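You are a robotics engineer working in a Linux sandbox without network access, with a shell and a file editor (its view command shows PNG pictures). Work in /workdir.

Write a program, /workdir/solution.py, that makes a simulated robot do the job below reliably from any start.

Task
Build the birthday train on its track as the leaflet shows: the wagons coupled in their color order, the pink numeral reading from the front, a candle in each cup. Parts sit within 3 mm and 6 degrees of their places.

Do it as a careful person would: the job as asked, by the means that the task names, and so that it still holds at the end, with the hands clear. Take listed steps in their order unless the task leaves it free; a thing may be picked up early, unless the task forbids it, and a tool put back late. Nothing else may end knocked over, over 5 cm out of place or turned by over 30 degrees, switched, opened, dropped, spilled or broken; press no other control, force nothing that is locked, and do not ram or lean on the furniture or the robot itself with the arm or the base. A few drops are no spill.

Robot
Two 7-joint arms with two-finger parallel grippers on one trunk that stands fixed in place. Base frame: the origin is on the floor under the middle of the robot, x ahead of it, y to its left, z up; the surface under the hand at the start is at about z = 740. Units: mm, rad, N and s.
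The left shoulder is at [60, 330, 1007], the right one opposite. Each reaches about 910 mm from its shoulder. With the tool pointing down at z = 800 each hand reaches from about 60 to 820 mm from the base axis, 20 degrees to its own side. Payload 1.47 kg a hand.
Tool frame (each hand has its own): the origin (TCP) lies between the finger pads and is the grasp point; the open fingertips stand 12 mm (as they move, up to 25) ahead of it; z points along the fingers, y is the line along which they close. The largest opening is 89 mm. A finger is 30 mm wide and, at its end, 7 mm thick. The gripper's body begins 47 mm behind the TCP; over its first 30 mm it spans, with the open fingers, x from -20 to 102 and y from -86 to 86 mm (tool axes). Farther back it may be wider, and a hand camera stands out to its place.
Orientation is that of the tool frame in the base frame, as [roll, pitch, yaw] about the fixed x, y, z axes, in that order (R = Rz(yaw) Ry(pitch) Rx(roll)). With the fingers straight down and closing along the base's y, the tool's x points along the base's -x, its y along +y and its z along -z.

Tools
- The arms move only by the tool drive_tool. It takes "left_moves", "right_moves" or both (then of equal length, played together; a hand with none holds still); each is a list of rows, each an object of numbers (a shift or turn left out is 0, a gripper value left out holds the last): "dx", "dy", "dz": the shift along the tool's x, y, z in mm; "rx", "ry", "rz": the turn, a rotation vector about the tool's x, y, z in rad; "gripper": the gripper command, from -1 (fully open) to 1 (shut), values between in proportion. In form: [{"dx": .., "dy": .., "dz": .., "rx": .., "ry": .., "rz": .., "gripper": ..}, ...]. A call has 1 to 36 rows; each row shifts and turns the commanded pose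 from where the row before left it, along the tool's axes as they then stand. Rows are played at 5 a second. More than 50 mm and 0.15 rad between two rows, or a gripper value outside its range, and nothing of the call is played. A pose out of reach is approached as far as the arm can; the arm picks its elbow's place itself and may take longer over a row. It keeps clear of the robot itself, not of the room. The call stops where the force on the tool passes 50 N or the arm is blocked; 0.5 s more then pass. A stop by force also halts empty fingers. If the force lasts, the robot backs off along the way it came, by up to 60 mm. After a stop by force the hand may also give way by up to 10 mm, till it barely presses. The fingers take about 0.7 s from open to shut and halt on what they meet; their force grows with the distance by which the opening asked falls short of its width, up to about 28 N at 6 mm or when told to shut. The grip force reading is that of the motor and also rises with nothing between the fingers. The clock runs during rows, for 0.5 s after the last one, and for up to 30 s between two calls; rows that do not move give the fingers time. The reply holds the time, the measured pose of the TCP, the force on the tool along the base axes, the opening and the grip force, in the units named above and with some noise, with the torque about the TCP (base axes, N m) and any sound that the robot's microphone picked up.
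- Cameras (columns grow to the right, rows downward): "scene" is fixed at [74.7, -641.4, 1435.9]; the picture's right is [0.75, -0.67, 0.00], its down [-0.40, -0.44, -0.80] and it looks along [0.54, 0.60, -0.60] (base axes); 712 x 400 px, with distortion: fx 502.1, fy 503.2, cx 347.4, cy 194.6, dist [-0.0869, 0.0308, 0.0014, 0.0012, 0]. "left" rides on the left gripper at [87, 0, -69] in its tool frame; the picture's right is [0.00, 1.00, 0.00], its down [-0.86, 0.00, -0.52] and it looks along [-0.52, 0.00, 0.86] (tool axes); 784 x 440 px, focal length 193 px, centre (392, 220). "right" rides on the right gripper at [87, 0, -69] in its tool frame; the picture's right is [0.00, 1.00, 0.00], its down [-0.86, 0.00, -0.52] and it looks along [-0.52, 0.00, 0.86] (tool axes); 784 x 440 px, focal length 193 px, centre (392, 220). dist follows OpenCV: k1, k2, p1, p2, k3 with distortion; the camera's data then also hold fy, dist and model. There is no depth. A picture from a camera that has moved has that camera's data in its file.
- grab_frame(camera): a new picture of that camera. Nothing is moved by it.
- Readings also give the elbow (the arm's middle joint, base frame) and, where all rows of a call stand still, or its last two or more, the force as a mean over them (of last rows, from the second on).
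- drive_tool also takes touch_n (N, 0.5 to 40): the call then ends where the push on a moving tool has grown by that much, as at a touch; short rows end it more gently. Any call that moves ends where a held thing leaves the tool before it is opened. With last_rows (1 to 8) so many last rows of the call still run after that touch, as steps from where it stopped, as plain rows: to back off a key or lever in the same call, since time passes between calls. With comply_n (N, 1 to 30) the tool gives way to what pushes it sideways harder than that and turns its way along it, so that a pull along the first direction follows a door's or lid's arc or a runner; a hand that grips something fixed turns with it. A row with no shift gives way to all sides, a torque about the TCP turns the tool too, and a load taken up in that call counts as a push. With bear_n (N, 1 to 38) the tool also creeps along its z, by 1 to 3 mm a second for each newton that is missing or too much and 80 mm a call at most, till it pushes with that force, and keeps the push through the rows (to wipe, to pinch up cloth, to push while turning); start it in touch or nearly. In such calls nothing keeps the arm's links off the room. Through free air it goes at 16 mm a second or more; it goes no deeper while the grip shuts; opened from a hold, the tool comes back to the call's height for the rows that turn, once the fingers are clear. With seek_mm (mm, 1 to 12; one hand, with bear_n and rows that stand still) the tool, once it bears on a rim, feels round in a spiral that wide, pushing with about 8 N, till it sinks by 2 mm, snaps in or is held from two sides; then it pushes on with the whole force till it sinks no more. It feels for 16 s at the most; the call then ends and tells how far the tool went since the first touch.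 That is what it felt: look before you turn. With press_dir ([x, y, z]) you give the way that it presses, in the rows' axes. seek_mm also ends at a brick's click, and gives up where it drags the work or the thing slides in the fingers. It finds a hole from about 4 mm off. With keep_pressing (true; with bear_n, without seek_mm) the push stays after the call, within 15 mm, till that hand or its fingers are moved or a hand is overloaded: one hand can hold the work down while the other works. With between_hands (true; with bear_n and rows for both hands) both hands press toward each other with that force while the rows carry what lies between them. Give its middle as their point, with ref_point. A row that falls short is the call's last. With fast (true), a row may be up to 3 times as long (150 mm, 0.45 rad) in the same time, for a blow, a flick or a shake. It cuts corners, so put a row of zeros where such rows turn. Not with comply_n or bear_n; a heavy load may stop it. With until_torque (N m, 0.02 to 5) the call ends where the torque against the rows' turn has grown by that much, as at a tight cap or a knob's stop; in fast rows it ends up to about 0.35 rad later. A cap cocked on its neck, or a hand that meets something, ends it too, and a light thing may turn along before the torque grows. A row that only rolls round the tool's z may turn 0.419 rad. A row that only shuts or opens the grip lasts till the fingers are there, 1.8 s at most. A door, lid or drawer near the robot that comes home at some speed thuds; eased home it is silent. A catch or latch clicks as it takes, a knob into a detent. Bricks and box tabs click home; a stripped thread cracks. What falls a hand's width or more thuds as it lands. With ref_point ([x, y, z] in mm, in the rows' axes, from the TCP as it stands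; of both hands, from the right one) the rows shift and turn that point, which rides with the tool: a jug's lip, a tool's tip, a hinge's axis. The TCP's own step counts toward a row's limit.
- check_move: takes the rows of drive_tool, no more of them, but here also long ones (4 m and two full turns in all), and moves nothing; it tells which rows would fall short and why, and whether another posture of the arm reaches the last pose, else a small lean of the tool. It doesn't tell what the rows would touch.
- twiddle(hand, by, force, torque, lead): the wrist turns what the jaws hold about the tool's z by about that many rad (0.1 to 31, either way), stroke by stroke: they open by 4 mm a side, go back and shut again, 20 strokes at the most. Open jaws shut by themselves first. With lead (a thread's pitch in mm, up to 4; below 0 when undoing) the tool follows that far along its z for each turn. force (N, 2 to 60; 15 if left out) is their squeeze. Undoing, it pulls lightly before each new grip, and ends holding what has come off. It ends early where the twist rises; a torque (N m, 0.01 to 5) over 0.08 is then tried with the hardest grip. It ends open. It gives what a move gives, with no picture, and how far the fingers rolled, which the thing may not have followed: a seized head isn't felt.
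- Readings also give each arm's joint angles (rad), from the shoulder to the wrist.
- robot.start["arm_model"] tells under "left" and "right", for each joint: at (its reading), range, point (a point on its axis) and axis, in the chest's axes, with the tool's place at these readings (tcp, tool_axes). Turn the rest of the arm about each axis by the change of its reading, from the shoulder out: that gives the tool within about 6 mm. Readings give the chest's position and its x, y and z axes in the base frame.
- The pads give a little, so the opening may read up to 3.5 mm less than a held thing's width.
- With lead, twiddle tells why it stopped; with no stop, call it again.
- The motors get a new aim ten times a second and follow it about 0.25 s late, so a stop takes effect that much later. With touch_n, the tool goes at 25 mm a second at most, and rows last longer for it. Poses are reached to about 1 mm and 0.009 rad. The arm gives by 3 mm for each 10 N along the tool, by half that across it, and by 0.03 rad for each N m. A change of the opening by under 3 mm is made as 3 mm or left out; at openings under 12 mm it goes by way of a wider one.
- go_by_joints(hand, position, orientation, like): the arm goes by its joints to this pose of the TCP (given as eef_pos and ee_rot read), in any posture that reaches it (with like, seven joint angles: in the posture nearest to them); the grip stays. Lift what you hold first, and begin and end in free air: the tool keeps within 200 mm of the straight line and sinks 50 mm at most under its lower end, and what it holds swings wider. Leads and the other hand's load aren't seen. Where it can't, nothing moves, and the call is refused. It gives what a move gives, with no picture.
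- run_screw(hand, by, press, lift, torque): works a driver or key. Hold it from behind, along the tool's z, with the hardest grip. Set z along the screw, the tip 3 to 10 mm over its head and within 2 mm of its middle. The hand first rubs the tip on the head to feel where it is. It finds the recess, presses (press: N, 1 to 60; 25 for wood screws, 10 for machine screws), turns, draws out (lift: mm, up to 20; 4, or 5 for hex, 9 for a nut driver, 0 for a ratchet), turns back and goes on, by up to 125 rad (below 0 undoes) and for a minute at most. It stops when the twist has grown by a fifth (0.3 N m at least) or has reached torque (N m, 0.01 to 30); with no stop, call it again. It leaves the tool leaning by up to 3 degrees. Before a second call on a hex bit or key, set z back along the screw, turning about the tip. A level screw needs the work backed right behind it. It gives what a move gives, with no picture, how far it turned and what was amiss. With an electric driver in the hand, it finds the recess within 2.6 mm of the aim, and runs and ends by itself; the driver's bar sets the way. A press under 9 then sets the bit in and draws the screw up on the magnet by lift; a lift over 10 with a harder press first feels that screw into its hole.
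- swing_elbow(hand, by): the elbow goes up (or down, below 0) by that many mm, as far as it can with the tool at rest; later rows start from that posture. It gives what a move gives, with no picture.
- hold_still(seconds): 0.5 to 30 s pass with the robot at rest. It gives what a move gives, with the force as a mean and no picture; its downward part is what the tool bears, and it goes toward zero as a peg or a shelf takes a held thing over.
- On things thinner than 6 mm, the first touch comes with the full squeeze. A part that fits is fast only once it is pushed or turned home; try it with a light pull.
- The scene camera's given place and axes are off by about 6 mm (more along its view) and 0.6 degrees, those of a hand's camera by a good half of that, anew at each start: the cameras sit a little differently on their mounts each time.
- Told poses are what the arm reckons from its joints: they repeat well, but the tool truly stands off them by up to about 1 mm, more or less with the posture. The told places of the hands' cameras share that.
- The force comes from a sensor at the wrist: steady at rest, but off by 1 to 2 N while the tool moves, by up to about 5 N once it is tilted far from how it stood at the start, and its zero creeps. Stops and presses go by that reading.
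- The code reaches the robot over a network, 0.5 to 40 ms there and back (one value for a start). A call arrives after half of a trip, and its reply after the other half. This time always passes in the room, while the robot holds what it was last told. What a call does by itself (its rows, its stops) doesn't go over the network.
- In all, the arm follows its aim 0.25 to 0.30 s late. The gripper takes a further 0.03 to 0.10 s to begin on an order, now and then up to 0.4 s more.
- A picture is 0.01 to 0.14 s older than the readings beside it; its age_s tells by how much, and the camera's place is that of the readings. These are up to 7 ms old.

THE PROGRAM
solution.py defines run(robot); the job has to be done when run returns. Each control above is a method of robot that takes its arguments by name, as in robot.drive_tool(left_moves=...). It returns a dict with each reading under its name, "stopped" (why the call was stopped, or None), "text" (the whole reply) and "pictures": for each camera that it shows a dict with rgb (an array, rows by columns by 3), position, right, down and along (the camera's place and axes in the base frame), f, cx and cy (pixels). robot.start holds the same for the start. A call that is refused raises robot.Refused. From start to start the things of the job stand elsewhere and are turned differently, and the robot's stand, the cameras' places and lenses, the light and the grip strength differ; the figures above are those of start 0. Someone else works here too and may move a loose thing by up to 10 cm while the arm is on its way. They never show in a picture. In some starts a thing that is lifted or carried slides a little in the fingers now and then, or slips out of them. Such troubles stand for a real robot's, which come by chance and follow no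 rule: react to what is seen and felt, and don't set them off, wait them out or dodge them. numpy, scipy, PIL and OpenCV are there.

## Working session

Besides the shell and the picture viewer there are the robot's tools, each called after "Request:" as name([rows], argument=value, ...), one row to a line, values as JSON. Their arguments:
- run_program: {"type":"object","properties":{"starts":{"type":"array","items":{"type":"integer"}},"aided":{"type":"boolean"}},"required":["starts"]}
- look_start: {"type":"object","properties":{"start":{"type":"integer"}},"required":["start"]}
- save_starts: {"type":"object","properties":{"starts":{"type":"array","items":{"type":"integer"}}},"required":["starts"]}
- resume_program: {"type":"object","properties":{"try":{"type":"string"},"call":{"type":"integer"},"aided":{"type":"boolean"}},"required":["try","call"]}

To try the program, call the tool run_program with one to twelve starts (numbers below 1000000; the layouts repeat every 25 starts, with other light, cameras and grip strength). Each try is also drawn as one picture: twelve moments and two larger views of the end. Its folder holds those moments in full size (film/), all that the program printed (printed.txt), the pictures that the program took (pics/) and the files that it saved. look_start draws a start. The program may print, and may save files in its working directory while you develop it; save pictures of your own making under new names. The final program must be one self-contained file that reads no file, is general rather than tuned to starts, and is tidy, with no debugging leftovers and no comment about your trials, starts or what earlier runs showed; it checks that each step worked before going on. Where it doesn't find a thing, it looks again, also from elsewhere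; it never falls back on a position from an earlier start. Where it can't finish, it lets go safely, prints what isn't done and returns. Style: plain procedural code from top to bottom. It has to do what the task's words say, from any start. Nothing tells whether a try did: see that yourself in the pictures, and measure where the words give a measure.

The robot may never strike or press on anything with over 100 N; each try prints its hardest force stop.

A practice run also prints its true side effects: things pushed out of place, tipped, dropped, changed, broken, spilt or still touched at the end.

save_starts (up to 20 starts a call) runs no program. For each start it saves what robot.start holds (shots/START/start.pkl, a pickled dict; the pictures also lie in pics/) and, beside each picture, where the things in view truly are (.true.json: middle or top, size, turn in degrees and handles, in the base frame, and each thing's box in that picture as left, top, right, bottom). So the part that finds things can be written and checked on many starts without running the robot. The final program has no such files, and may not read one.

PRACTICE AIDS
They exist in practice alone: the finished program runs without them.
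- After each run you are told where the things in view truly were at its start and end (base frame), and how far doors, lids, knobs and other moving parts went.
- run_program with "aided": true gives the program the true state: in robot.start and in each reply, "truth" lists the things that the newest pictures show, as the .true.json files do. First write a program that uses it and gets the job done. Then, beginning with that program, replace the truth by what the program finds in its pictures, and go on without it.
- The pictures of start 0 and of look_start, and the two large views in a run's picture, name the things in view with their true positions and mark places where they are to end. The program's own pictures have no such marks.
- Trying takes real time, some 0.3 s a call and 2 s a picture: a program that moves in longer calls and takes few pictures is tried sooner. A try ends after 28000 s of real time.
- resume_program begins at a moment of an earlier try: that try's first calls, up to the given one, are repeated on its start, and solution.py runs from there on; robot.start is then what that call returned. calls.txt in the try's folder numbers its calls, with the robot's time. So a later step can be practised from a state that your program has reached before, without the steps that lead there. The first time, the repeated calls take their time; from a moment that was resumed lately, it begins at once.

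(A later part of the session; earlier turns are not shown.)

Request:
run_program(starts=[4003,4004,4006,4007,4009,4011,4012,4013,4015,4016,4020,4022], aided=true)

```text
start 4003: the program ran to its end; ended at 609 s after 348 calls; force stops 0; side effects: none; picture: runs/040_start4003/film.png
truly, at the start (base frame, mm): train track middle [535.0, 0.0, 768.0], turned -90.0 degrees; engine boiler middle [421.0, -14.0, 767.0], turned -159.0 degrees; smoke stack middle [702.0, 394.0, 755.0], turned -114.0 degrees; engine cab middle [592.0, 479.0, 763.0], turned 26.0 degrees; purple wagon middle [639.0, 109.0, 755.0], turned -72.0 degrees; blue wagon middle [610.0, 360.0, 755.0], turned -66.0 degrees; orange wagon middle [744.0, 113.0, 755.0], turned -100.0 degrees; number four middle [377.0, -260.0, 772.0], turned -25.0 degrees; candle cup middle [651.0, -51.0, 750.0], turned -68.0 degrees; birthday candle middle [751.0, -129.0, 781.0], turned -100.0 degrees; candle cup middle [669.0, -193.0, 750.0], turned 69.0 degrees; birthday candle middle [742.0, -178.0, 781.0], turned -100.0 degrees; candle cup middle [644.0, -309.0, 750.0], turned -88.0 degrees; birthday candle middle [733.0, -228.0, 781.0], turned -100.0 degrees; candle cup middle [601.0, -305.0, 750.0], turned 166.0 degrees; birthday candle middle [724.0, -277.0, 781.0], turned -100.0 degrees
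truly, at the end (base frame, mm): train track middle [535.0, 0.0, 768.0], turned -90.0 degrees; engine boiler middle [535.0, 186.0, 801.0], turned -90.0 degrees; smoke stack middle [535.0, 199.0, 832.0], turned 66.0 degrees; engine cab middle [535.0, 132.0, 805.0], turned -180.0 degrees; purple wagon middle [535.0, 50.0, 767.0], turned -90.0 degrees; blue wagon middle [535.0, -52.0, 767.0], turned -90.0 degrees; orange wagon middle [536.0, -155.0, 767.0], turned -89.0 degrees; number four middle [536.0, 50.0, 806.0], turned -91.0 degrees; candle cup middle [535.0, -31.0, 784.0], turned -143.0 degrees; birthday candle middle [535.0, -31.0, 814.0], turned 0.0 degrees; candle cup middle [535.0, -74.0, 784.0], turned -157.0 degrees; birthday candle middle [535.0, -75.0, 814.0], turned 31.0 degrees; candle cup middle [536.0, -177.0, 784.0], turned 115.0 degrees; birthday candle middle [535.0, -132.0, 814.0], turned 90.0 degrees; candle cup middle [535.0, -133.0, 784.0], turned 21.0 degrees; birthday candle middle [536.0, -176.0, 814.0], turned -89.0 degrees
The train is built.
clock 609 real 847

start 4004: the program ran to its end; ended at 547 s after 340 calls; force stops 0; side effects: none; picture: runs/040_start4004/film.png
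truly, at the start (base frame, mm): train track middle [524.0, 103.0, 768.0], turned -99.0 degrees; engine boiler middle [662.0, 487.0, 767.0], turned 5.0 degrees; smoke stack middle [469.0, 392.0, 755.0], turned 39.0 degrees; engine cab middle [624.0, 388.0, 763.0], turned -32.0 degrees; purple wagon middle [647.0, 145.0, 755.0], turned -94.0 degrees; blue wagon middle [705.0, 327.0, 755.0], turned -98.0 degrees; orange wagon middle [736.0, 179.0, 755.0], turned -90.0 degrees; number four middle [684.0, -231.0, 772.0], turned -90.0 degrees; candle cup middle [752.0, -111.0, 750.0], turned -55.0 degrees; birthday candle middle [743.0, -204.0, 781.0], turned -95.0 degrees; candle cup middle [651.0, -142.0, 750.0], turned -109.0 degrees; birthday candle middle [739.0, -254.0, 781.0], turned -95.0 degrees; candle cup middle [516.0, -285.0, 750.0], turned -76.0 degrees; birthday candle middle [735.0, -304.0, 781.0], turned -95.0 degrees; candle cup middle [495.0, -354.0, 750.0], turned -67.0 degrees; birthday candle middle [731.0, -354.0, 781.0], turned -95.0 degrees
truly, at the end (base frame, mm): train track middle [524.0, 103.0, 768.0], turned -99.0 degrees; engine boiler middle [553.0, 286.0, 801.0], turned -99.0 degrees; smoke stack middle [555.0, 299.0, 832.0], turned -165.0 degrees; engine cab middle [544.0, 234.0, 805.0], turned 171.0 degrees; purple wagon middle [532.0, 153.0, 767.0], turned -99.0 degrees; blue wagon middle [516.0, 52.0, 767.0], turned -99.0 degrees; orange wagon middle [500.0, -48.0, 767.0], turned -99.0 degrees; number four middle [532.0, 152.0, 806.0], turned -98.0 degrees; candle cup middle [512.0, 30.0, 784.0], turned -20.0 degrees; birthday candle middle [520.0, 74.0, 814.0], turned -68.0 degrees; candle cup middle [520.0, 74.0, 784.0],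 turned 121.0 degrees; birthday candle middle [512.0, 30.0, 814.0], turned -144.0 degrees; candle cup middle [504.0, -27.0, 784.0], turned -129.0 degrees; birthday candle middle [503.0, -27.0, 814.0], turned 157.0 degrees; candle cup middle [497.0, -70.0, 784.0], turned -166.0 degrees; birthday candle middle [496.0, -69.0, 814.0], turned 170.0 degrees
purple wagon: it slipped out of the fingers
The train is built.
clock 547 real 760

start 4006: the program ran to its end; ended at 492 s after 301 calls; force stops 0; side effects: none; picture: runs/040_start4006/film.png
truly, at the start (base frame, mm): train track middle [540.0, 2.0, 768.0], turned -91.0 degrees; engine boiler middle [512.0, 300.0, 767.0], turned -116.0 degrees; smoke stack middle [336.0, 222.0, 755.0], turned -44.0 degrees; engine cab middle [633.0, 21.0, 763.0], turned 43.0 degrees; purple wagon middle [655.0, 158.0, 755.0], turned -99.0 degrees; blue wagon middle [788.0, 347.0, 755.0], turned 47.0 degrees; orange wagon middle [741.0, 167.0, 755.0], turned -95.0 degrees; number four middle [376.0, -129.0, 772.0], turned 173.0 degrees; candle cup middle [662.0, -85.0, 750.0], turned -127.0 degrees; birthday candle middle [717.0, -203.0, 781.0], turned -86.0 degrees; candle cup middle [664.0, -228.0, 750.0], turned 54.0 degrees; birthday candle middle [721.0, -252.0, 781.0], turned -86.0 degrees; candle cup middle [550.0, -322.0, 750.0], turned -111.0 degrees; birthday candle middle [724.0, -302.0, 781.0], turned -86.0 degrees; candle cup middle [561.0, -402.0, 750.0], turned -52.0 degrees; birthday candle middle [728.0, -352.0, 781.0], turned -86.0 degrees
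truly, at the end (base frame, mm): train track middle [540.0, 2.0, 768.0], turned -91.0 degrees; engine boiler middle [543.0, 188.0, 801.0], turned -91.0 degrees; smoke stack middle [544.0, 201.0, 832.0], turned -152.0 degrees; engine cab middle [542.0, 134.0, 805.0], turned -91.0 degrees; purple wagon middle [540.0, 52.0, 767.0], turned -91.0 degrees; blue wagon middle [539.0, -49.0, 767.0], turned -91.0 degrees; orange wagon middle [536.0, -151.0, 767.0], turned -91.0 degrees; number four middle [541.0, 52.0, 806.0], turned -91.0 degrees; candle cup middle [539.0, -28.0, 784.0], turned 143.0 degrees; birthday candle middle [540.0, -27.0, 814.0], turned 104.0 degrees; candle cup middle [538.0, -72.0, 784.0], turned -51.0 degrees; birthday candle middle [538.0, -71.0, 814.0], turned -106.0 degrees; candle cup middle [536.0, -129.0, 784.0], turned 158.0 degrees; birthday candle middle [536.0, -129.0, 814.0], turned -136.0 degrees; candle cup middle [536.0, -173.0, 784.0], turned -175.0 degrees; birthday candle middle [536.0, -173.0, 814.0], turned -136.0 degrees
The train is built.
clock 492 real 702

start 4007: the program ran to its end; ended at 520 s after 316 calls; force stops 0; side effects: none; picture: runs/040_start4007/film.png
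truly, at the start (base frame, mm): train track middle [488.0, -34.0, 768.0], turned -97.0 degrees; engine boiler middle [585.0, 240.0, 767.0], turned 179.0 degrees; smoke stack middle [761.0, 261.0, 755.0], turned 91.0 degrees; engine cab middle [700.0, 322.0, 763.0], turned 77.0 degrees; purple wagon middle [633.0, 96.0, 755.0], turned -105.0 degrees; blue wagon middle [733.0, 421.0, 755.0], turned 18.0 degrees; orange wagon middle [752.0, 144.0, 755.0], turned -95.0 degrees; number four middle [618.0, -385.0, 772.0], turned 83.0 degrees; candle cup middle [583.0, -126.0, 750.0], turned -98.0 degrees; birthday candle middle [704.0, -129.0, 781.0], turned -99.0 degrees; candle cup middle [602.0, -252.0, 750.0], turned -102.0 degrees; birthday candle middle [696.0, -179.0, 781.0], turned -99.0 degrees; candle cup middle [560.0, -332.0, 750.0], turned -64.0 degrees; birthday candle middle [689.0, -228.0, 781.0], turned -99.0 degrees; candle cup middle [720.0, -356.0, 750.0], turned 119.0 degrees; birthday candle middle [681.0, -278.0, 781.0], turned -99.0 degrees
truly, at the end (base frame, mm): train track middle [488.0, -34.0, 768.0], turned -97.0 degrees; engine boiler middle [509.0, 151.0, 801.0], turned -96.0 degrees; smoke stack middle [511.0, 164.0, 832.0], turned -127.0 degrees; engine cab middle [503.0, 98.0, 805.0], turned -6.0 degrees; purple wagon middle [494.0, 17.0, 767.0], turned -97.0 degrees; blue wagon middle [482.0, -84.0, 767.0], turned -97.0 degrees; orange wagon middle [471.0, -186.0, 767.0], turned -97.0 degrees; number four middle [493.0, 17.0, 806.0], turned -97.0 degrees; candle cup middle [484.0, -63.0, 784.0], turned -149.0 degrees; birthday candle middle [484.0, -64.0, 814.0], turned 130.0 degrees; candle cup middle [479.0, -107.0, 784.0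], turned -121.0 degrees; birthday candle middle [479.0, -107.0, 814.0], turned 98.0 degrees; candle cup middle [473.0, -165.0, 784.0], turned -174.0 degrees; birthday candle middle [473.0, -165.0, 814.0], turned 98.0 degrees; candle cup middle [468.0, -209.0, 784.0], turned 128.0 degrees; birthday candle middle [468.0, -209.0, 814.0], turned 129.0 degrees
The train is built.
clock 520 real 759

start 4009: the program ran to its end; ended at 1020 s after 541 calls; force stops 0; side effects: none; picture: runs/040_start4009/film.png
truly, at the start (base frame, mm): train track middle [539.0, -4.0, 768.0], turned -94.0 degrees; engine boiler middle [429.0, 178.0, 767.0], turned -113.0 degrees; smoke stack middle [411.0, 360.0, 755.0], turned -22.0 degrees; engine cab middle [791.0, 306.0, 763.0], turned -178.0 degrees; purple wagon middle [658.0, 200.0, 755.0], turned -89.0 degrees; blue wagon middle [670.0, 326.0, 755.0], turned -161.0 degrees; orange wagon middle [736.0, 171.0, 755.0], turned -97.0 degrees; number four middle [875.0, -350.0, 772.0], turned -64.0 degrees; candle cup middle [628.0, -60.0, 750.0], turned -117.0 degrees; birthday candle middle [748.0, -119.0, 781.0], turned -107.0 degrees; candle cup middle [630.0, -213.0, 750.0], turned 104.0 degrees; birthday candle middle [733.0, -167.0, 781.0], turned -107.0 degrees; candle cup middle [618.0, -272.0, 750.0], turned -30.0 degrees; birthday candle middle [719.0, -215.0, 781.0], turned -107.0 degrees; candle cup middle [633.0, -394.0, 750.0], turned 1.0 degrees; birthday candle middle [704.0, -263.0, 781.0], turned -107.0 degrees
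truly, at the end (base frame, mm): train track middle [539.0, -4.0, 768.0], turned -94.0 degrees; engine boiler middle [552.0, 182.0, 801.0], turned -94.0 degrees; smoke stack middle [553.0, 195.0, 832.0], turned 138.0 degrees; engine cab middle [547.0, 128.0, 805.0], turned -94.0 degrees; purple wagon middle [542.0, 47.0, 767.0], turned -94.0 degrees; blue wagon middle [535.0, -55.0, 767.0], turned -94.0 degrees; orange wagon middle [529.0, -157.0, 767.0], turned -93.0 degrees; number four middle [542.0, 46.0, 806.0], turned -94.0 degrees; candle cup middle [537.0, -33.0, 784.0], turned -162.0 degrees; birthday candle middle [537.0, -33.0, 814.0], turned -64.0 degrees; candle cup middle [534.0, -78.0, 784.0], turned -123.0 degrees; birthday candle middle [534.0, -78.0, 814.0], turned -94.0 degrees; candle cup middle [529.0, -136.0, 784.0], turned -19.0 degrees; birthday candle middle [529.0, -136.0, 814.0], turned -93.0 degrees; candle cup middle [527.0, -179.0, 784.0], turned -114.0 degrees; birthday candle middle [527.0, -179.0, 814.0], turned 90.0 degrees
cup 1: it slipped out of the fingers
cup 4: it slipped out of the fingers
cup 4: the fingers closed on something else
cup 4: the fingers closed on something else
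cup 4: the fingers closed on something else
The train is built.
clock 1020 real 1289

start 4011: the program ran to its end; ended at 580 s after 349 calls; force stops 0; side effects: none; picture: runs/040_start4011/film.png
truly, at the start (base frame, mm): train track middle [525.0, 69.0, 768.0], turned -90.0 degrees; engine boiler middle [366.0, 183.0, 767.0], turned 71.0 degrees; smoke stack middle [502.0, 432.0, 755.0], turned -58.0 degrees; engine cab middle [729.0, 274.0, 763.0], turned 162.0 degrees; purple wagon middle [650.0, 222.0, 755.0], turned -81.0 degrees; blue wagon middle [662.0, 346.0, 755.0], turned 1.0 degrees; orange wagon middle [744.0, 159.0, 755.0], turned -84.0 degrees; number four middle [861.0, -297.0, 772.0], turned 95.0 degrees; candle cup middle [622.0, -42.0, 750.0], turned -63.0 degrees; birthday candle middle [730.0, -35.0, 781.0], turned -85.0 degrees; candle cup middle [671.0, -158.0, 750.0], turned -99.0 degrees; birthday candle middle [734.0, -85.0, 781.0], turned -85.0 degrees; candle cup middle [688.0, -264.0, 750.0], turned 21.0 degrees; birthday candle middle [738.0, -135.0, 781.0], turned -85.0 degrees; candle cup middle [530.0, -231.0, 750.0], turned -100.0 degrees; birthday candle middle [742.0, -185.0, 781.0], turned -85.0 degrees
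truly, at the end (base frame, mm): train track middle [525.0, 70.0, 768.0], turned -90.0 degrees; engine boiler middle [525.0, 256.0, 801.0], turned -90.0 degrees; smoke stack middle [525.0, 269.0, 832.0], turned -149.0 degrees; engine cab middle [525.0, 202.0, 805.0], turned 0.0 degrees; purple wagon middle [525.0, 120.0, 767.0], turned -90.0 degrees; blue wagon middle [526.0, 17.0, 767.0], turned -89.0 degrees; orange wagon middle [526.0, -85.0, 767.0], turned -91.0 degrees; number four middle [526.0, 119.0, 806.0], turned -90.0 degrees; candle cup middle [526.0, 38.0, 784.0], turned 148.0 degrees; birthday candle middle [526.0, 38.0, 814.0], turned 2.0 degrees; candle cup middle [526.0, -5.0, 784.0], turned -84.0 degrees; birthday candle middle [526.0, -6.0, 814.0], turned 1.0 degrees; candle cup middle [525.0, -107.0, 784.0], turned 34.0 degrees; birthday candle middle [527.0, -64.0, 814.0], turned -2.0 degrees; candle cup middle [527.0, -63.0, 784.0], turned -175.0 degrees; birthday candle middle [526.0, -107.0, 814.0], turned -1.0 degrees
The train is built.
clock 580 real 797

start 4012: the program ran to its end; ended at 580 s after 341 calls; force stops 0; side effects: none; picture: runs/040_start4012/film.png
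truly, at the start (base frame, mm): train track middle [585.0, 50.0, 768.0], turned -90.0 degrees; engine boiler middle [393.0, 305.0, 767.0], turned -137.0 degrees; smoke stack middle [664.0, 459.0, 755.0], turned 157.0 degrees; engine cab middle [465.0, 107.0, 763.0], turned 72.0 degrees; purple wagon middle [692.0, 206.0, 755.0], turned -66.0 degrees; blue wagon middle [777.0, 393.0, 755.0], turned -67.0 degrees; orange wagon middle [800.0, 183.0, 755.0], turned -100.0 degrees; number four middle [765.0, -82.0, 772.0], turned -176.0 degrees; candle cup middle [710.0, -41.0, 750.0], turned -76.0 degrees; birthday candle middle [755.0, -194.0, 781.0], turned -97.0 degrees; candle cup middle [705.0, -113.0, 750.0], turned -112.0 degrees; birthday candle middle [749.0, -244.0, 781.0], turned -97.0 degrees; candle cup middle [565.0, -296.0, 750.0], turned -69.0 degrees; birthday candle middle [743.0, -293.0, 781.0], turned -97.0 degrees; candle cup middle [661.0, -307.0, 750.0], turned -57.0 degrees; birthday candle middle [737.0, -343.0, 781.0], turned -97.0 degrees
truly, at the end (base frame, mm): train track middle [585.0, 50.0, 768.0], turned -90.0 degrees; engine boiler middle [585.0, 237.0, 801.0], turned -90.0 degrees; smoke stack middle [585.0, 250.0, 832.0], turned 81.0 degrees; engine cab middle [585.0, 182.0, 805.0], turned 90.0 degrees; purple wagon middle [585.0, 101.0, 767.0], turned -90.0 degrees; blue wagon middle [586.0, -1.0, 767.0], turned -90.0 degrees; orange wagon middle [585.0, -104.0, 767.0], turned -90.0 degrees; number four middle [585.0, 100.0, 806.0], turned -90.0 degrees; candle cup middle [586.0, 20.0, 784.0], turned 105.0 degrees; birthday candle middle [586.0, 21.0, 814.0], turned 30.0 degrees; candle cup middle [586.0, -23.0, 784.0], turned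 -98.0 degrees; birthday candle middle [586.0, -23.0, 814.0], turned 45.0 degrees; candle cup middle [586.0, -82.0, 784.0], turned -157.0 degrees; birthday candle middle [585.0, -82.0, 814.0], turned -165.0 degrees; candle cup middle [585.0, -126.0, 784.0], turned -23.0 degrees; birthday candle middle [585.0, -126.0, 814.0], turned 75.0 degrees
purple wagon: it slipped out of the fingers
cup 1: it slipped out of the fingers
The train is built.
clock 580 real 809

start 4013: the program ran to its end; ended at 594 s after 354 calls; force stops 0; side effects: none; picture: runs/040_start4013/film.png
truly, at the start (base frame, mm): train track middle [535.0, 0.0, 768.0], turned -90.0 degrees; engine boiler middle [506.0, 298.0, 767.0], turned -178.0 degrees; smoke stack middle [665.0, 351.0, 755.0], turned 151.0 degrees; engine cab middle [431.0, 36.0, 763.0], turned -85.0 degrees; purple wagon middle [702.0, 178.0, 755.0], turned -92.0 degrees; blue wagon middle [807.0, 306.0, 755.0], turned -94.0 degrees; orange wagon middle [713.0, 40.0, 755.0], turned -127.0 degrees; number four middle [632.0, -66.0, 772.0], turned -167.0 degrees; candle cup middle [747.0, -77.0, 750.0], turned -63.0 degrees; birthday candle middle [715.0, -205.0, 781.0], turned -79.0 degrees; candle cup middle [650.0, -230.0, 750.0], turned -107.0 degrees; birthday candle middle [725.0, -254.0, 781.0], turned -79.0 degrees; candle cup middle [604.0, -309.0, 750.0], turned -59.0 degrees; birthday candle middle [734.0, -303.0, 781.0], turned -79.0 degrees; candle cup middle [522.0, -366.0, 750.0], turned -83.0 degrees; birthday candle middle [743.0, -352.0, 781.0], turned -79.0 degrees
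truly, at the end (base frame, mm): train track middle [535.0, 0.0, 768.0], turned -90.0 degrees; engine boiler middle [535.0, 187.0, 801.0], turned -90.0 degrees; smoke stack middle [535.0, 200.0, 832.0], turned 161.0 degrees; engine cab middle [535.0, 133.0, 805.0], turned -90.0 degrees; purple wagon middle [535.0, 51.0, 767.0], turned -90.0 degrees; blue wagon middle [535.0, -51.0, 767.0], turned -90.0 degrees; orange wagon middle [535.0, -152.0, 767.0], turned -90.0 degrees; number four middle [535.0, 50.0, 806.0], turned -90.0 degrees; candle cup middle [535.0, -30.0, 784.0], turned -24.0 degrees; birthday candle middle [535.0, -30.0, 814.0], turned -75.0 degrees; candle cup middle [535.0, -74.0, 784.0], turned 84.0 degrees; birthday candle middle [534.0, -75.0, 814.0], turned 180.0 degrees; candle cup middle [535.0, -131.0, 784.0], turned -43.0 degrees; birthday candle middle [535.0, -131.0, 814.0], turned -135.0 degrees; candle cup middle [535.0, -175.0, 784.0], turned 126.0 degrees; birthday candle middle [535.0, -175.0, 814.0], turned 180.0 degrees
purple wagon: it slipped out of the fingers
cup 4: it slipped out of the fingers
The train is built.
clock 594 real 818

start 4015: the program ran to its end; ended at 484 s after 300 calls; force stops 0; side effects: none; picture: runs/040_start4015/film.png
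truly, at the start (base frame, mm): train track middle [502.0, -91.0, 768.0], turned -103.0 degrees; engine boiler middle [545.0, 236.0, 767.0], turned 20.0 degrees; smoke stack middle [529.0, 343.0, 755.0], turned 4.0 degrees; engine cab middle [358.0, 199.0, 763.0], turned -28.0 degrees; purple wagon middle [654.0, 105.0, 755.0], turned -85.0 degrees; blue wagon middle [714.0, 397.0, 755.0], turned -68.0 degrees; orange wagon middle [740.0, 116.0, 755.0], turned -90.0 degrees; number four middle [639.0, -30.0, 772.0], turned -140.0 degrees; candle cup middle [625.0, -193.0, 750.0], turned -66.0 degrees; birthday candle middle [700.0, -231.0, 781.0], turned -76.0 degrees; candle cup middle [627.0, -282.0, 750.0], turned -91.0 degrees; birthday candle middle [713.0, -280.0, 781.0], turned -76.0 degrees; candle cup middle [600.0, -362.0, 750.0], turned -108.0 degrees; birthday candle middle [725.0, -328.0, 781.0], turned -76.0 degrees; candle cup middle [593.0, -443.0, 750.0], turned -28.0 degrees; birthday candle middle [738.0, -377.0, 781.0], turned -76.0 degrees
truly, at the end (base frame, mm): train track middle [503.0, -91.0, 768.0], turned -103.0 degrees; engine boiler middle [543.0, 91.0, 801.0], turned -102.0 degrees; smoke stack middle [546.0, 103.0, 832.0], turned -39.0 degrees; engine cab middle [531.0, 38.0, 805.0], turned -103.0 degrees; purple wagon middle [514.0, -42.0, 767.0], turned -103.0 degrees; blue wagon middle [492.0, -141.0, 767.0], turned -103.0 degrees; orange wagon middle [469.0, -241.0, 767.0], turned -103.0 degrees; number four middle [514.0, -43.0, 806.0], turned -103.0 degrees; candle cup middle [496.0, -120.0, 784.0], turned -48.0 degrees; birthday candle middle [496.0, -120.0, 814.0], turned -101.0 degrees; candle cup middle [487.0, -163.0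, 784.0], turned -81.0 degrees; birthday candle middle [487.0, -163.0, 814.0], turned -147.0 degrees; candle cup middle [474.0, -220.0, 784.0], turned -170.0 degrees; birthday candle middle [474.0, -220.0, 814.0], turned -178.0 degrees; candle cup middle [464.0, -263.0, 784.0], turned -101.0 degrees; birthday candle middle [464.0, -263.0, 814.0], turned 167.0 degrees
The train is built.
clock 484 real 712

start 4016: the program ran to its end; ended at 599 s after 343 calls; force stops 0; side effects: none; picture: runs/040_start4016/film.png
truly, at the start (base frame, mm): train track middle [551.0, -82.0, 768.0], turned -92.0 degrees; engine boiler middle [330.0, 15.0, 767.0], turned 153.0 degrees; smoke stack middle [302.0, 241.0, 755.0], turned 175.0 degrees; engine cab middle [711.0, -108.0, 763.0], turned -13.0 degrees; purple wagon middle [648.0, 84.0, 755.0], turned -89.0 degrees; blue wagon middle [656.0, 273.0, 755.0], turned -85.0 degrees; orange wagon middle [738.0, 124.0, 755.0], turned -94.0 degrees; number four middle [837.0, -365.0, 772.0], turned 168.0 degrees; candle cup middle [736.0, -209.0, 750.0], turned -120.0 degrees; birthday candle middle [703.0, -278.0, 781.0], turned -84.0 degrees; candle cup middle [634.0, -317.0, 750.0], turned -133.0 degrees; birthday candle middle [709.0, -327.0, 781.0], turned -84.0 degrees; candle cup middle [579.0, -388.0, 750.0], turned -126.0 degrees; birthday candle middle [714.0, -377.0, 781.0], turned -84.0 degrees; candle cup middle [610.0, -506.0, 750.0], turned 134.0 degrees; birthday candle middle [720.0, -427.0, 781.0], turned -84.0 degrees
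truly, at the end (base frame, mm): train track middle [551.0, -82.0, 768.0], turned -92.0 degrees; engine boiler middle [556.0, 105.0, 801.0], turned -92.0 degrees; smoke stack middle [556.0, 118.0, 832.0], turned 53.0 degrees; engine cab middle [555.0, 50.0, 805.0], turned 178.0 degrees; purple wagon middle [553.0, -31.0, 767.0], turned -92.0 degrees; blue wagon middle [550.0, -132.0, 767.0], turned -92.0 degrees; orange wagon middle [546.0, -234.0, 767.0], turned -92.0 degrees; number four middle [553.0, -31.0, 806.0], turned -92.0 degrees; candle cup middle [551.0, -111.0, 784.0], turned 42.0 degrees; birthday candle middle [551.0, -111.0, 814.0], turned -136.0 degrees; candle cup middle [549.0, -155.0, 784.0], turned 29.0 degrees; birthday candle middle [549.0, -154.0, 814.0], turned 163.0 degrees; candle cup middle [547.0, -212.0, 784.0], turned 127.0 degrees; birthday candle middle [547.0, -213.0, 814.0], turned 178.0 degrees; candle cup middle [546.0, -257.0, 784.0], turned 177.0 degrees; birthday candle middle [546.0, -257.0, 814.0], turned 164.0 degrees
cab: it is no longer there
blue wagon: it slipped out of the fingers
The train is built.
clock 599 real 819

start 4020: the program ran to its end; ended at 588 s after 330 calls; force stops 0; side effects: none; picture: runs/040_start4020/film.png
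truly, at the start (base frame, mm): train track middle [535.0, 100.0, 768.0], turned -90.0 degrees; engine boiler middle [473.0, 445.0, 767.0], turned -178.0 degrees; smoke stack middle [687.0, 591.0, 755.0], turned -104.0 degrees; engine cab middle [367.0, 171.0, 763.0], turned 1.0 degrees; purple wagon middle [655.0, 330.0, 755.0], turned -108.0 degrees; blue wagon middle [771.0, 421.0, 755.0], turned -77.0 degrees; orange wagon middle [745.0, 258.0, 755.0], turned -87.0 degrees; number four middle [647.0, 58.0, 772.0], turned -37.0 degrees; candle cup middle [637.0, -82.0, 750.0], turned 69.0 degrees; birthday candle middle [712.0, -2.0, 781.0], turned -91.0 degrees; candle cup middle [493.0, -195.0, 750.0], turned -102.0 degrees; birthday candle middle [712.0, -52.0, 781.0], turned -91.0 degrees; candle cup middle [539.0, -216.0, 750.0], turned -125.0 degrees; birthday candle middle [711.0, -102.0, 781.0], turned -91.0 degrees; candle cup middle [694.0, -271.0, 750.0], turned -179.0 degrees; birthday candle middle [710.0, -152.0, 781.0], turned -91.0 degrees
truly, at the end (base frame, mm): train track middle [535.0, 100.0, 768.0], turned -90.0 degrees; engine boiler middle [535.0, 286.0, 801.0], turned -90.0 degrees; smoke stack middle [536.0, 299.0, 832.0], turned -178.0 degrees; engine cab middle [535.0, 232.0, 805.0], turned -90.0 degrees; purple wagon middle [535.0, 152.0, 767.0], turned -90.0 degrees; blue wagon middle [535.0, 49.0, 767.0], turned -90.0 degrees; orange wagon middle [535.0, -54.0, 767.0], turned -89.0 degrees; number four middle [535.0, 151.0, 806.0], turned -90.0 degrees; candle cup middle [535.0, 70.0, 784.0], turned -109.0 degrees; birthday candle middle [535.0, 70.0, 814.0], turned -15.0 degrees; candle cup middle [535.0, 26.0, 784.0],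 turned 127.0 degrees; birthday candle middle [536.0, 25.0, 814.0], turned 28.0 degrees; candle cup middle [535.0, -32.0, 784.0], turned 114.0 degrees; birthday candle middle [535.0, -32.0, 814.0], turned 31.0 degrees; candle cup middle [536.0, -76.0, 784.0], turned 157.0 degrees; birthday candle middle [536.0, -76.0, 814.0], turned 76.0 degrees
The train is built.
clock 588 real 823

start 4022: the program ran to its end; ended at 515 s after 320 calls; force stops 0; side effects: none; picture: runs/040_start4022/film.png
truly, at the start (base frame, mm): train track middle [529.0, -28.0, 768.0], turned -84.0 degrees; engine boiler middle [709.0, 38.0, 767.0], turned 73.0 degrees; smoke stack middle [639.0, 503.0, 755.0], turned -45.0 degrees; engine cab middle [528.0, 284.0, 763.0], turned 57.0 degrees; purple wagon middle [674.0, 163.0, 755.0], turned -87.0 degrees; blue wagon middle [675.0, 343.0, 755.0], turned -93.0 degrees; orange wagon middle [758.0, 199.0, 755.0], turned -97.0 degrees; number four middle [562.0, -396.0, 772.0], turned -32.0 degrees; candle cup middle [701.0, -96.0, 750.0], turned -53.0 degrees; birthday candle middle [675.0, -226.0, 781.0], turned -89.0 degrees; candle cup middle [725.0, -151.0, 750.0], turned -57.0 degrees; birthday candle middle [676.0, -276.0, 781.0], turned -89.0 degrees; candle cup middle [567.0, -296.0, 750.0], turned -95.0 degrees; birthday candle middle [677.0, -326.0, 781.0], turned -89.0 degrees; candle cup middle [601.0, -348.0, 750.0], turned 116.0 degrees; birthday candle middle [678.0, -376.0, 781.0], turned -89.0 degrees
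truly, at the end (base frame, mm): train track middle [529.0, -28.0, 768.0], turned -84.0 degrees; engine boiler middle [509.0, 157.0, 801.0], turned -84.0 degrees; smoke stack middle [508.0, 170.0, 832.0], turned -69.0 degrees; engine cab middle [515.0, 103.0, 805.0], turned 96.0 degrees; purple wagon middle [523.0, 22.0, 767.0], turned -84.0 degrees; blue wagon middle [534.0, -79.0, 767.0], turned -84.0 degrees; orange wagon middle [544.0, -180.0, 767.0], turned -84.0 degrees; number four middle [524.0, 21.0, 806.0], turned -84.0 degrees; candle cup middle [532.0, -58.0, 784.0], turned 152.0 degrees; birthday candle middle [531.0, -58.0, 814.0], turned -174.0 degrees; candle cup middle [536.0, -102.0, 784.0], turned 162.0 degrees; birthday candle middle [536.0, -101.0, 814.0], turned -129.0 degrees; candle cup middle [542.0, -158.0, 784.0], turned -62.0 degrees; birthday candle middle [543.0, -158.0, 814.0], turned -160.0 degrees; candle cup middle [546.0, -203.0, 784.0], turned 136.0 degrees; birthday candle middle [546.0, -202.0, 814.0], turned 170.0 degrees
The train is built.
clock 515 real 750
```

```bash
cd /workdir && cat mk.sh && python3 endstat.py 040 2>&1 | tail -30; ls; wc -l src/*
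```

```text
#!/bin/bash
# mk.sh [final]
cd /workdir
cat src/*.py > cur.py
if [ "$1" = final ]; then cp cur.py solution.py; else cat cur.py trace_tail.py > solution.py; fi
python3 -m py_compile solution.py && wc -l solution.py
040_start4003 yaw -89.9/-90 15 worst orange wagon 0 [2.2 0.9]
040_start4004 yaw -99.0/-99 15 worst birthday candle 3 [-1.7 -0.7]
040_start4006 yaw -91.2/-91 15 worst purple wagon 0 [ 1.2 -1.1]
040_start4007 yaw -96.6/-97 15 worst number four 0 [-1.2 -0.9]
040_start4009 yaw -93.8/-94 15 worst candle cup 2 [ 0.4 -1.1]
040_start4011 yaw -89.8/-90 15 worst birthday candle 2 [2.  1.5]
040_start4012 yaw -90.0/-90 15 worst candle cup 1 [-1.  1.]
040_start4013 yaw -90.0/-90 15 worst birthday candle 1 [ 1. -1.]
040_start4015 yaw -102.7/-103 15 worst orange wagon 0 [ 1.  -0.3]
040_start4016 yaw -91.7/-92 15 worst birthday candle 1 [-2.   0.1]
040_start4020 yaw -90.0/-90 15 worst birthday candle 1 [1. 1.]
040_start4022 yaw -84.1/-84 15 worst birthday candle 3 [-1.2 -1. ]
birthday candle 0 12 mean [-0.13  0.15] sd [0.88 0.63] max 2.2
birthday candle 1 12 mean [-0.01 -0.01] sd [1.06 0.61] max 2.1
birthday candle 2 12 mean [-0.17 -0.07] sd [0.83 0.68] max 2.5
birthday candle 3 12 mean [-0.41 -0.01] sd [0.75 0.54] max 1.9
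blue wagon 0 12 mean [0.42 0.13] sd [0.73 0.43] max 2.3
candle cup 0 12 mean [-0.03  0.14] sd [0.82 0.53] max 2.2
candle cup 1 12 mean [-0.1  -0.01] sd [0.52 0.47] max 1.4
candle cup 2 12 mean [-0.27  0.01] sd [0.87 0.75] max 1.9
candle cup 3 12 mean [-0.17 -0.01] sd [0.69 0.57] max 1.3
engine boiler 0 12 mean [-0.29 -0.18] sd [0.5 0.5] max 1.2
engine cab 0 12 mean [-0.2  -0.28] sd [0.37 0.46] max 1.0
number four 0 12 mean [-0.04  0.16] sd [0.7  0.53] max 1.5
orange wagon 0 12 mean [ 0.6  -0.02] sd [0.95 0.48] max 2.4
purple wagon 0 12 mean [ 0.48 -0.12] sd [0.61 0.42] max 1.6
smoke stack 0 12 mean [0.04 0.04] sd [0.5  0.53] max 1.1
__pycache__
biasstat.py
cals.pkl
close.pkl
cur.py
dev.py
end027.txt
end_tail.py
endstat.py
execstat.py
f1.py
final_v1.py
final_v2.py
fit1.py
fit2.py
fit3.py
fit4.py
fit5.py
fit6.py
geo.py
grip_cam.pkl
grip_eef.pkl
gripstat.py
lib0.py
lib1.py
lint.py
measure.py
mk.sh
pics
push_tail.py
replay.py
rows2006.pkl
runs
seatd.py
seatq.py
shots
solution.py
src
start0
stats.py
strict.pkl
t87.png
t87.py
t_2003.py
t_2006.py
t_2006b.py
t_2006c.py
t_2006d.py
t_2006e.py
t_2006f.py
t_cal.py
t_cal2.py
t_cal3.py
t_cal4.py
t_end.py
t_end2.py
t_end3.py
t_floor.py
t_floor2.py
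t_floor_025,022.pkl
t_floor_026,019.pkl
t_grip.py
t_leaf.py
t_len.py
t_low.py
t_plan.py
t_qual.py
t_refit.py
t_rest.py
t_search.py
t_seat.py
t_strict.py
t_survey.py
t_tol.py
t_tol2.py
t_tol3.py
t_unit.py
t_v.py
t_white.py
tapstat.py
trace_tail.py
tune.py
unload_tail.py
view
vt.py
wagstat.py
  261 src/a_shapes.py
   85 src/b_camera.py
  161 src/c_fit.py
  151 src/d_search.py
  117 src/e_room.py
  168 src/f_motion.py
  167 src/g_plan.py
   97 src/h_steps.py
  218 src/i_find.py
  222 src/j_handle.py
  154 src/k_task.py
 1801 total
```

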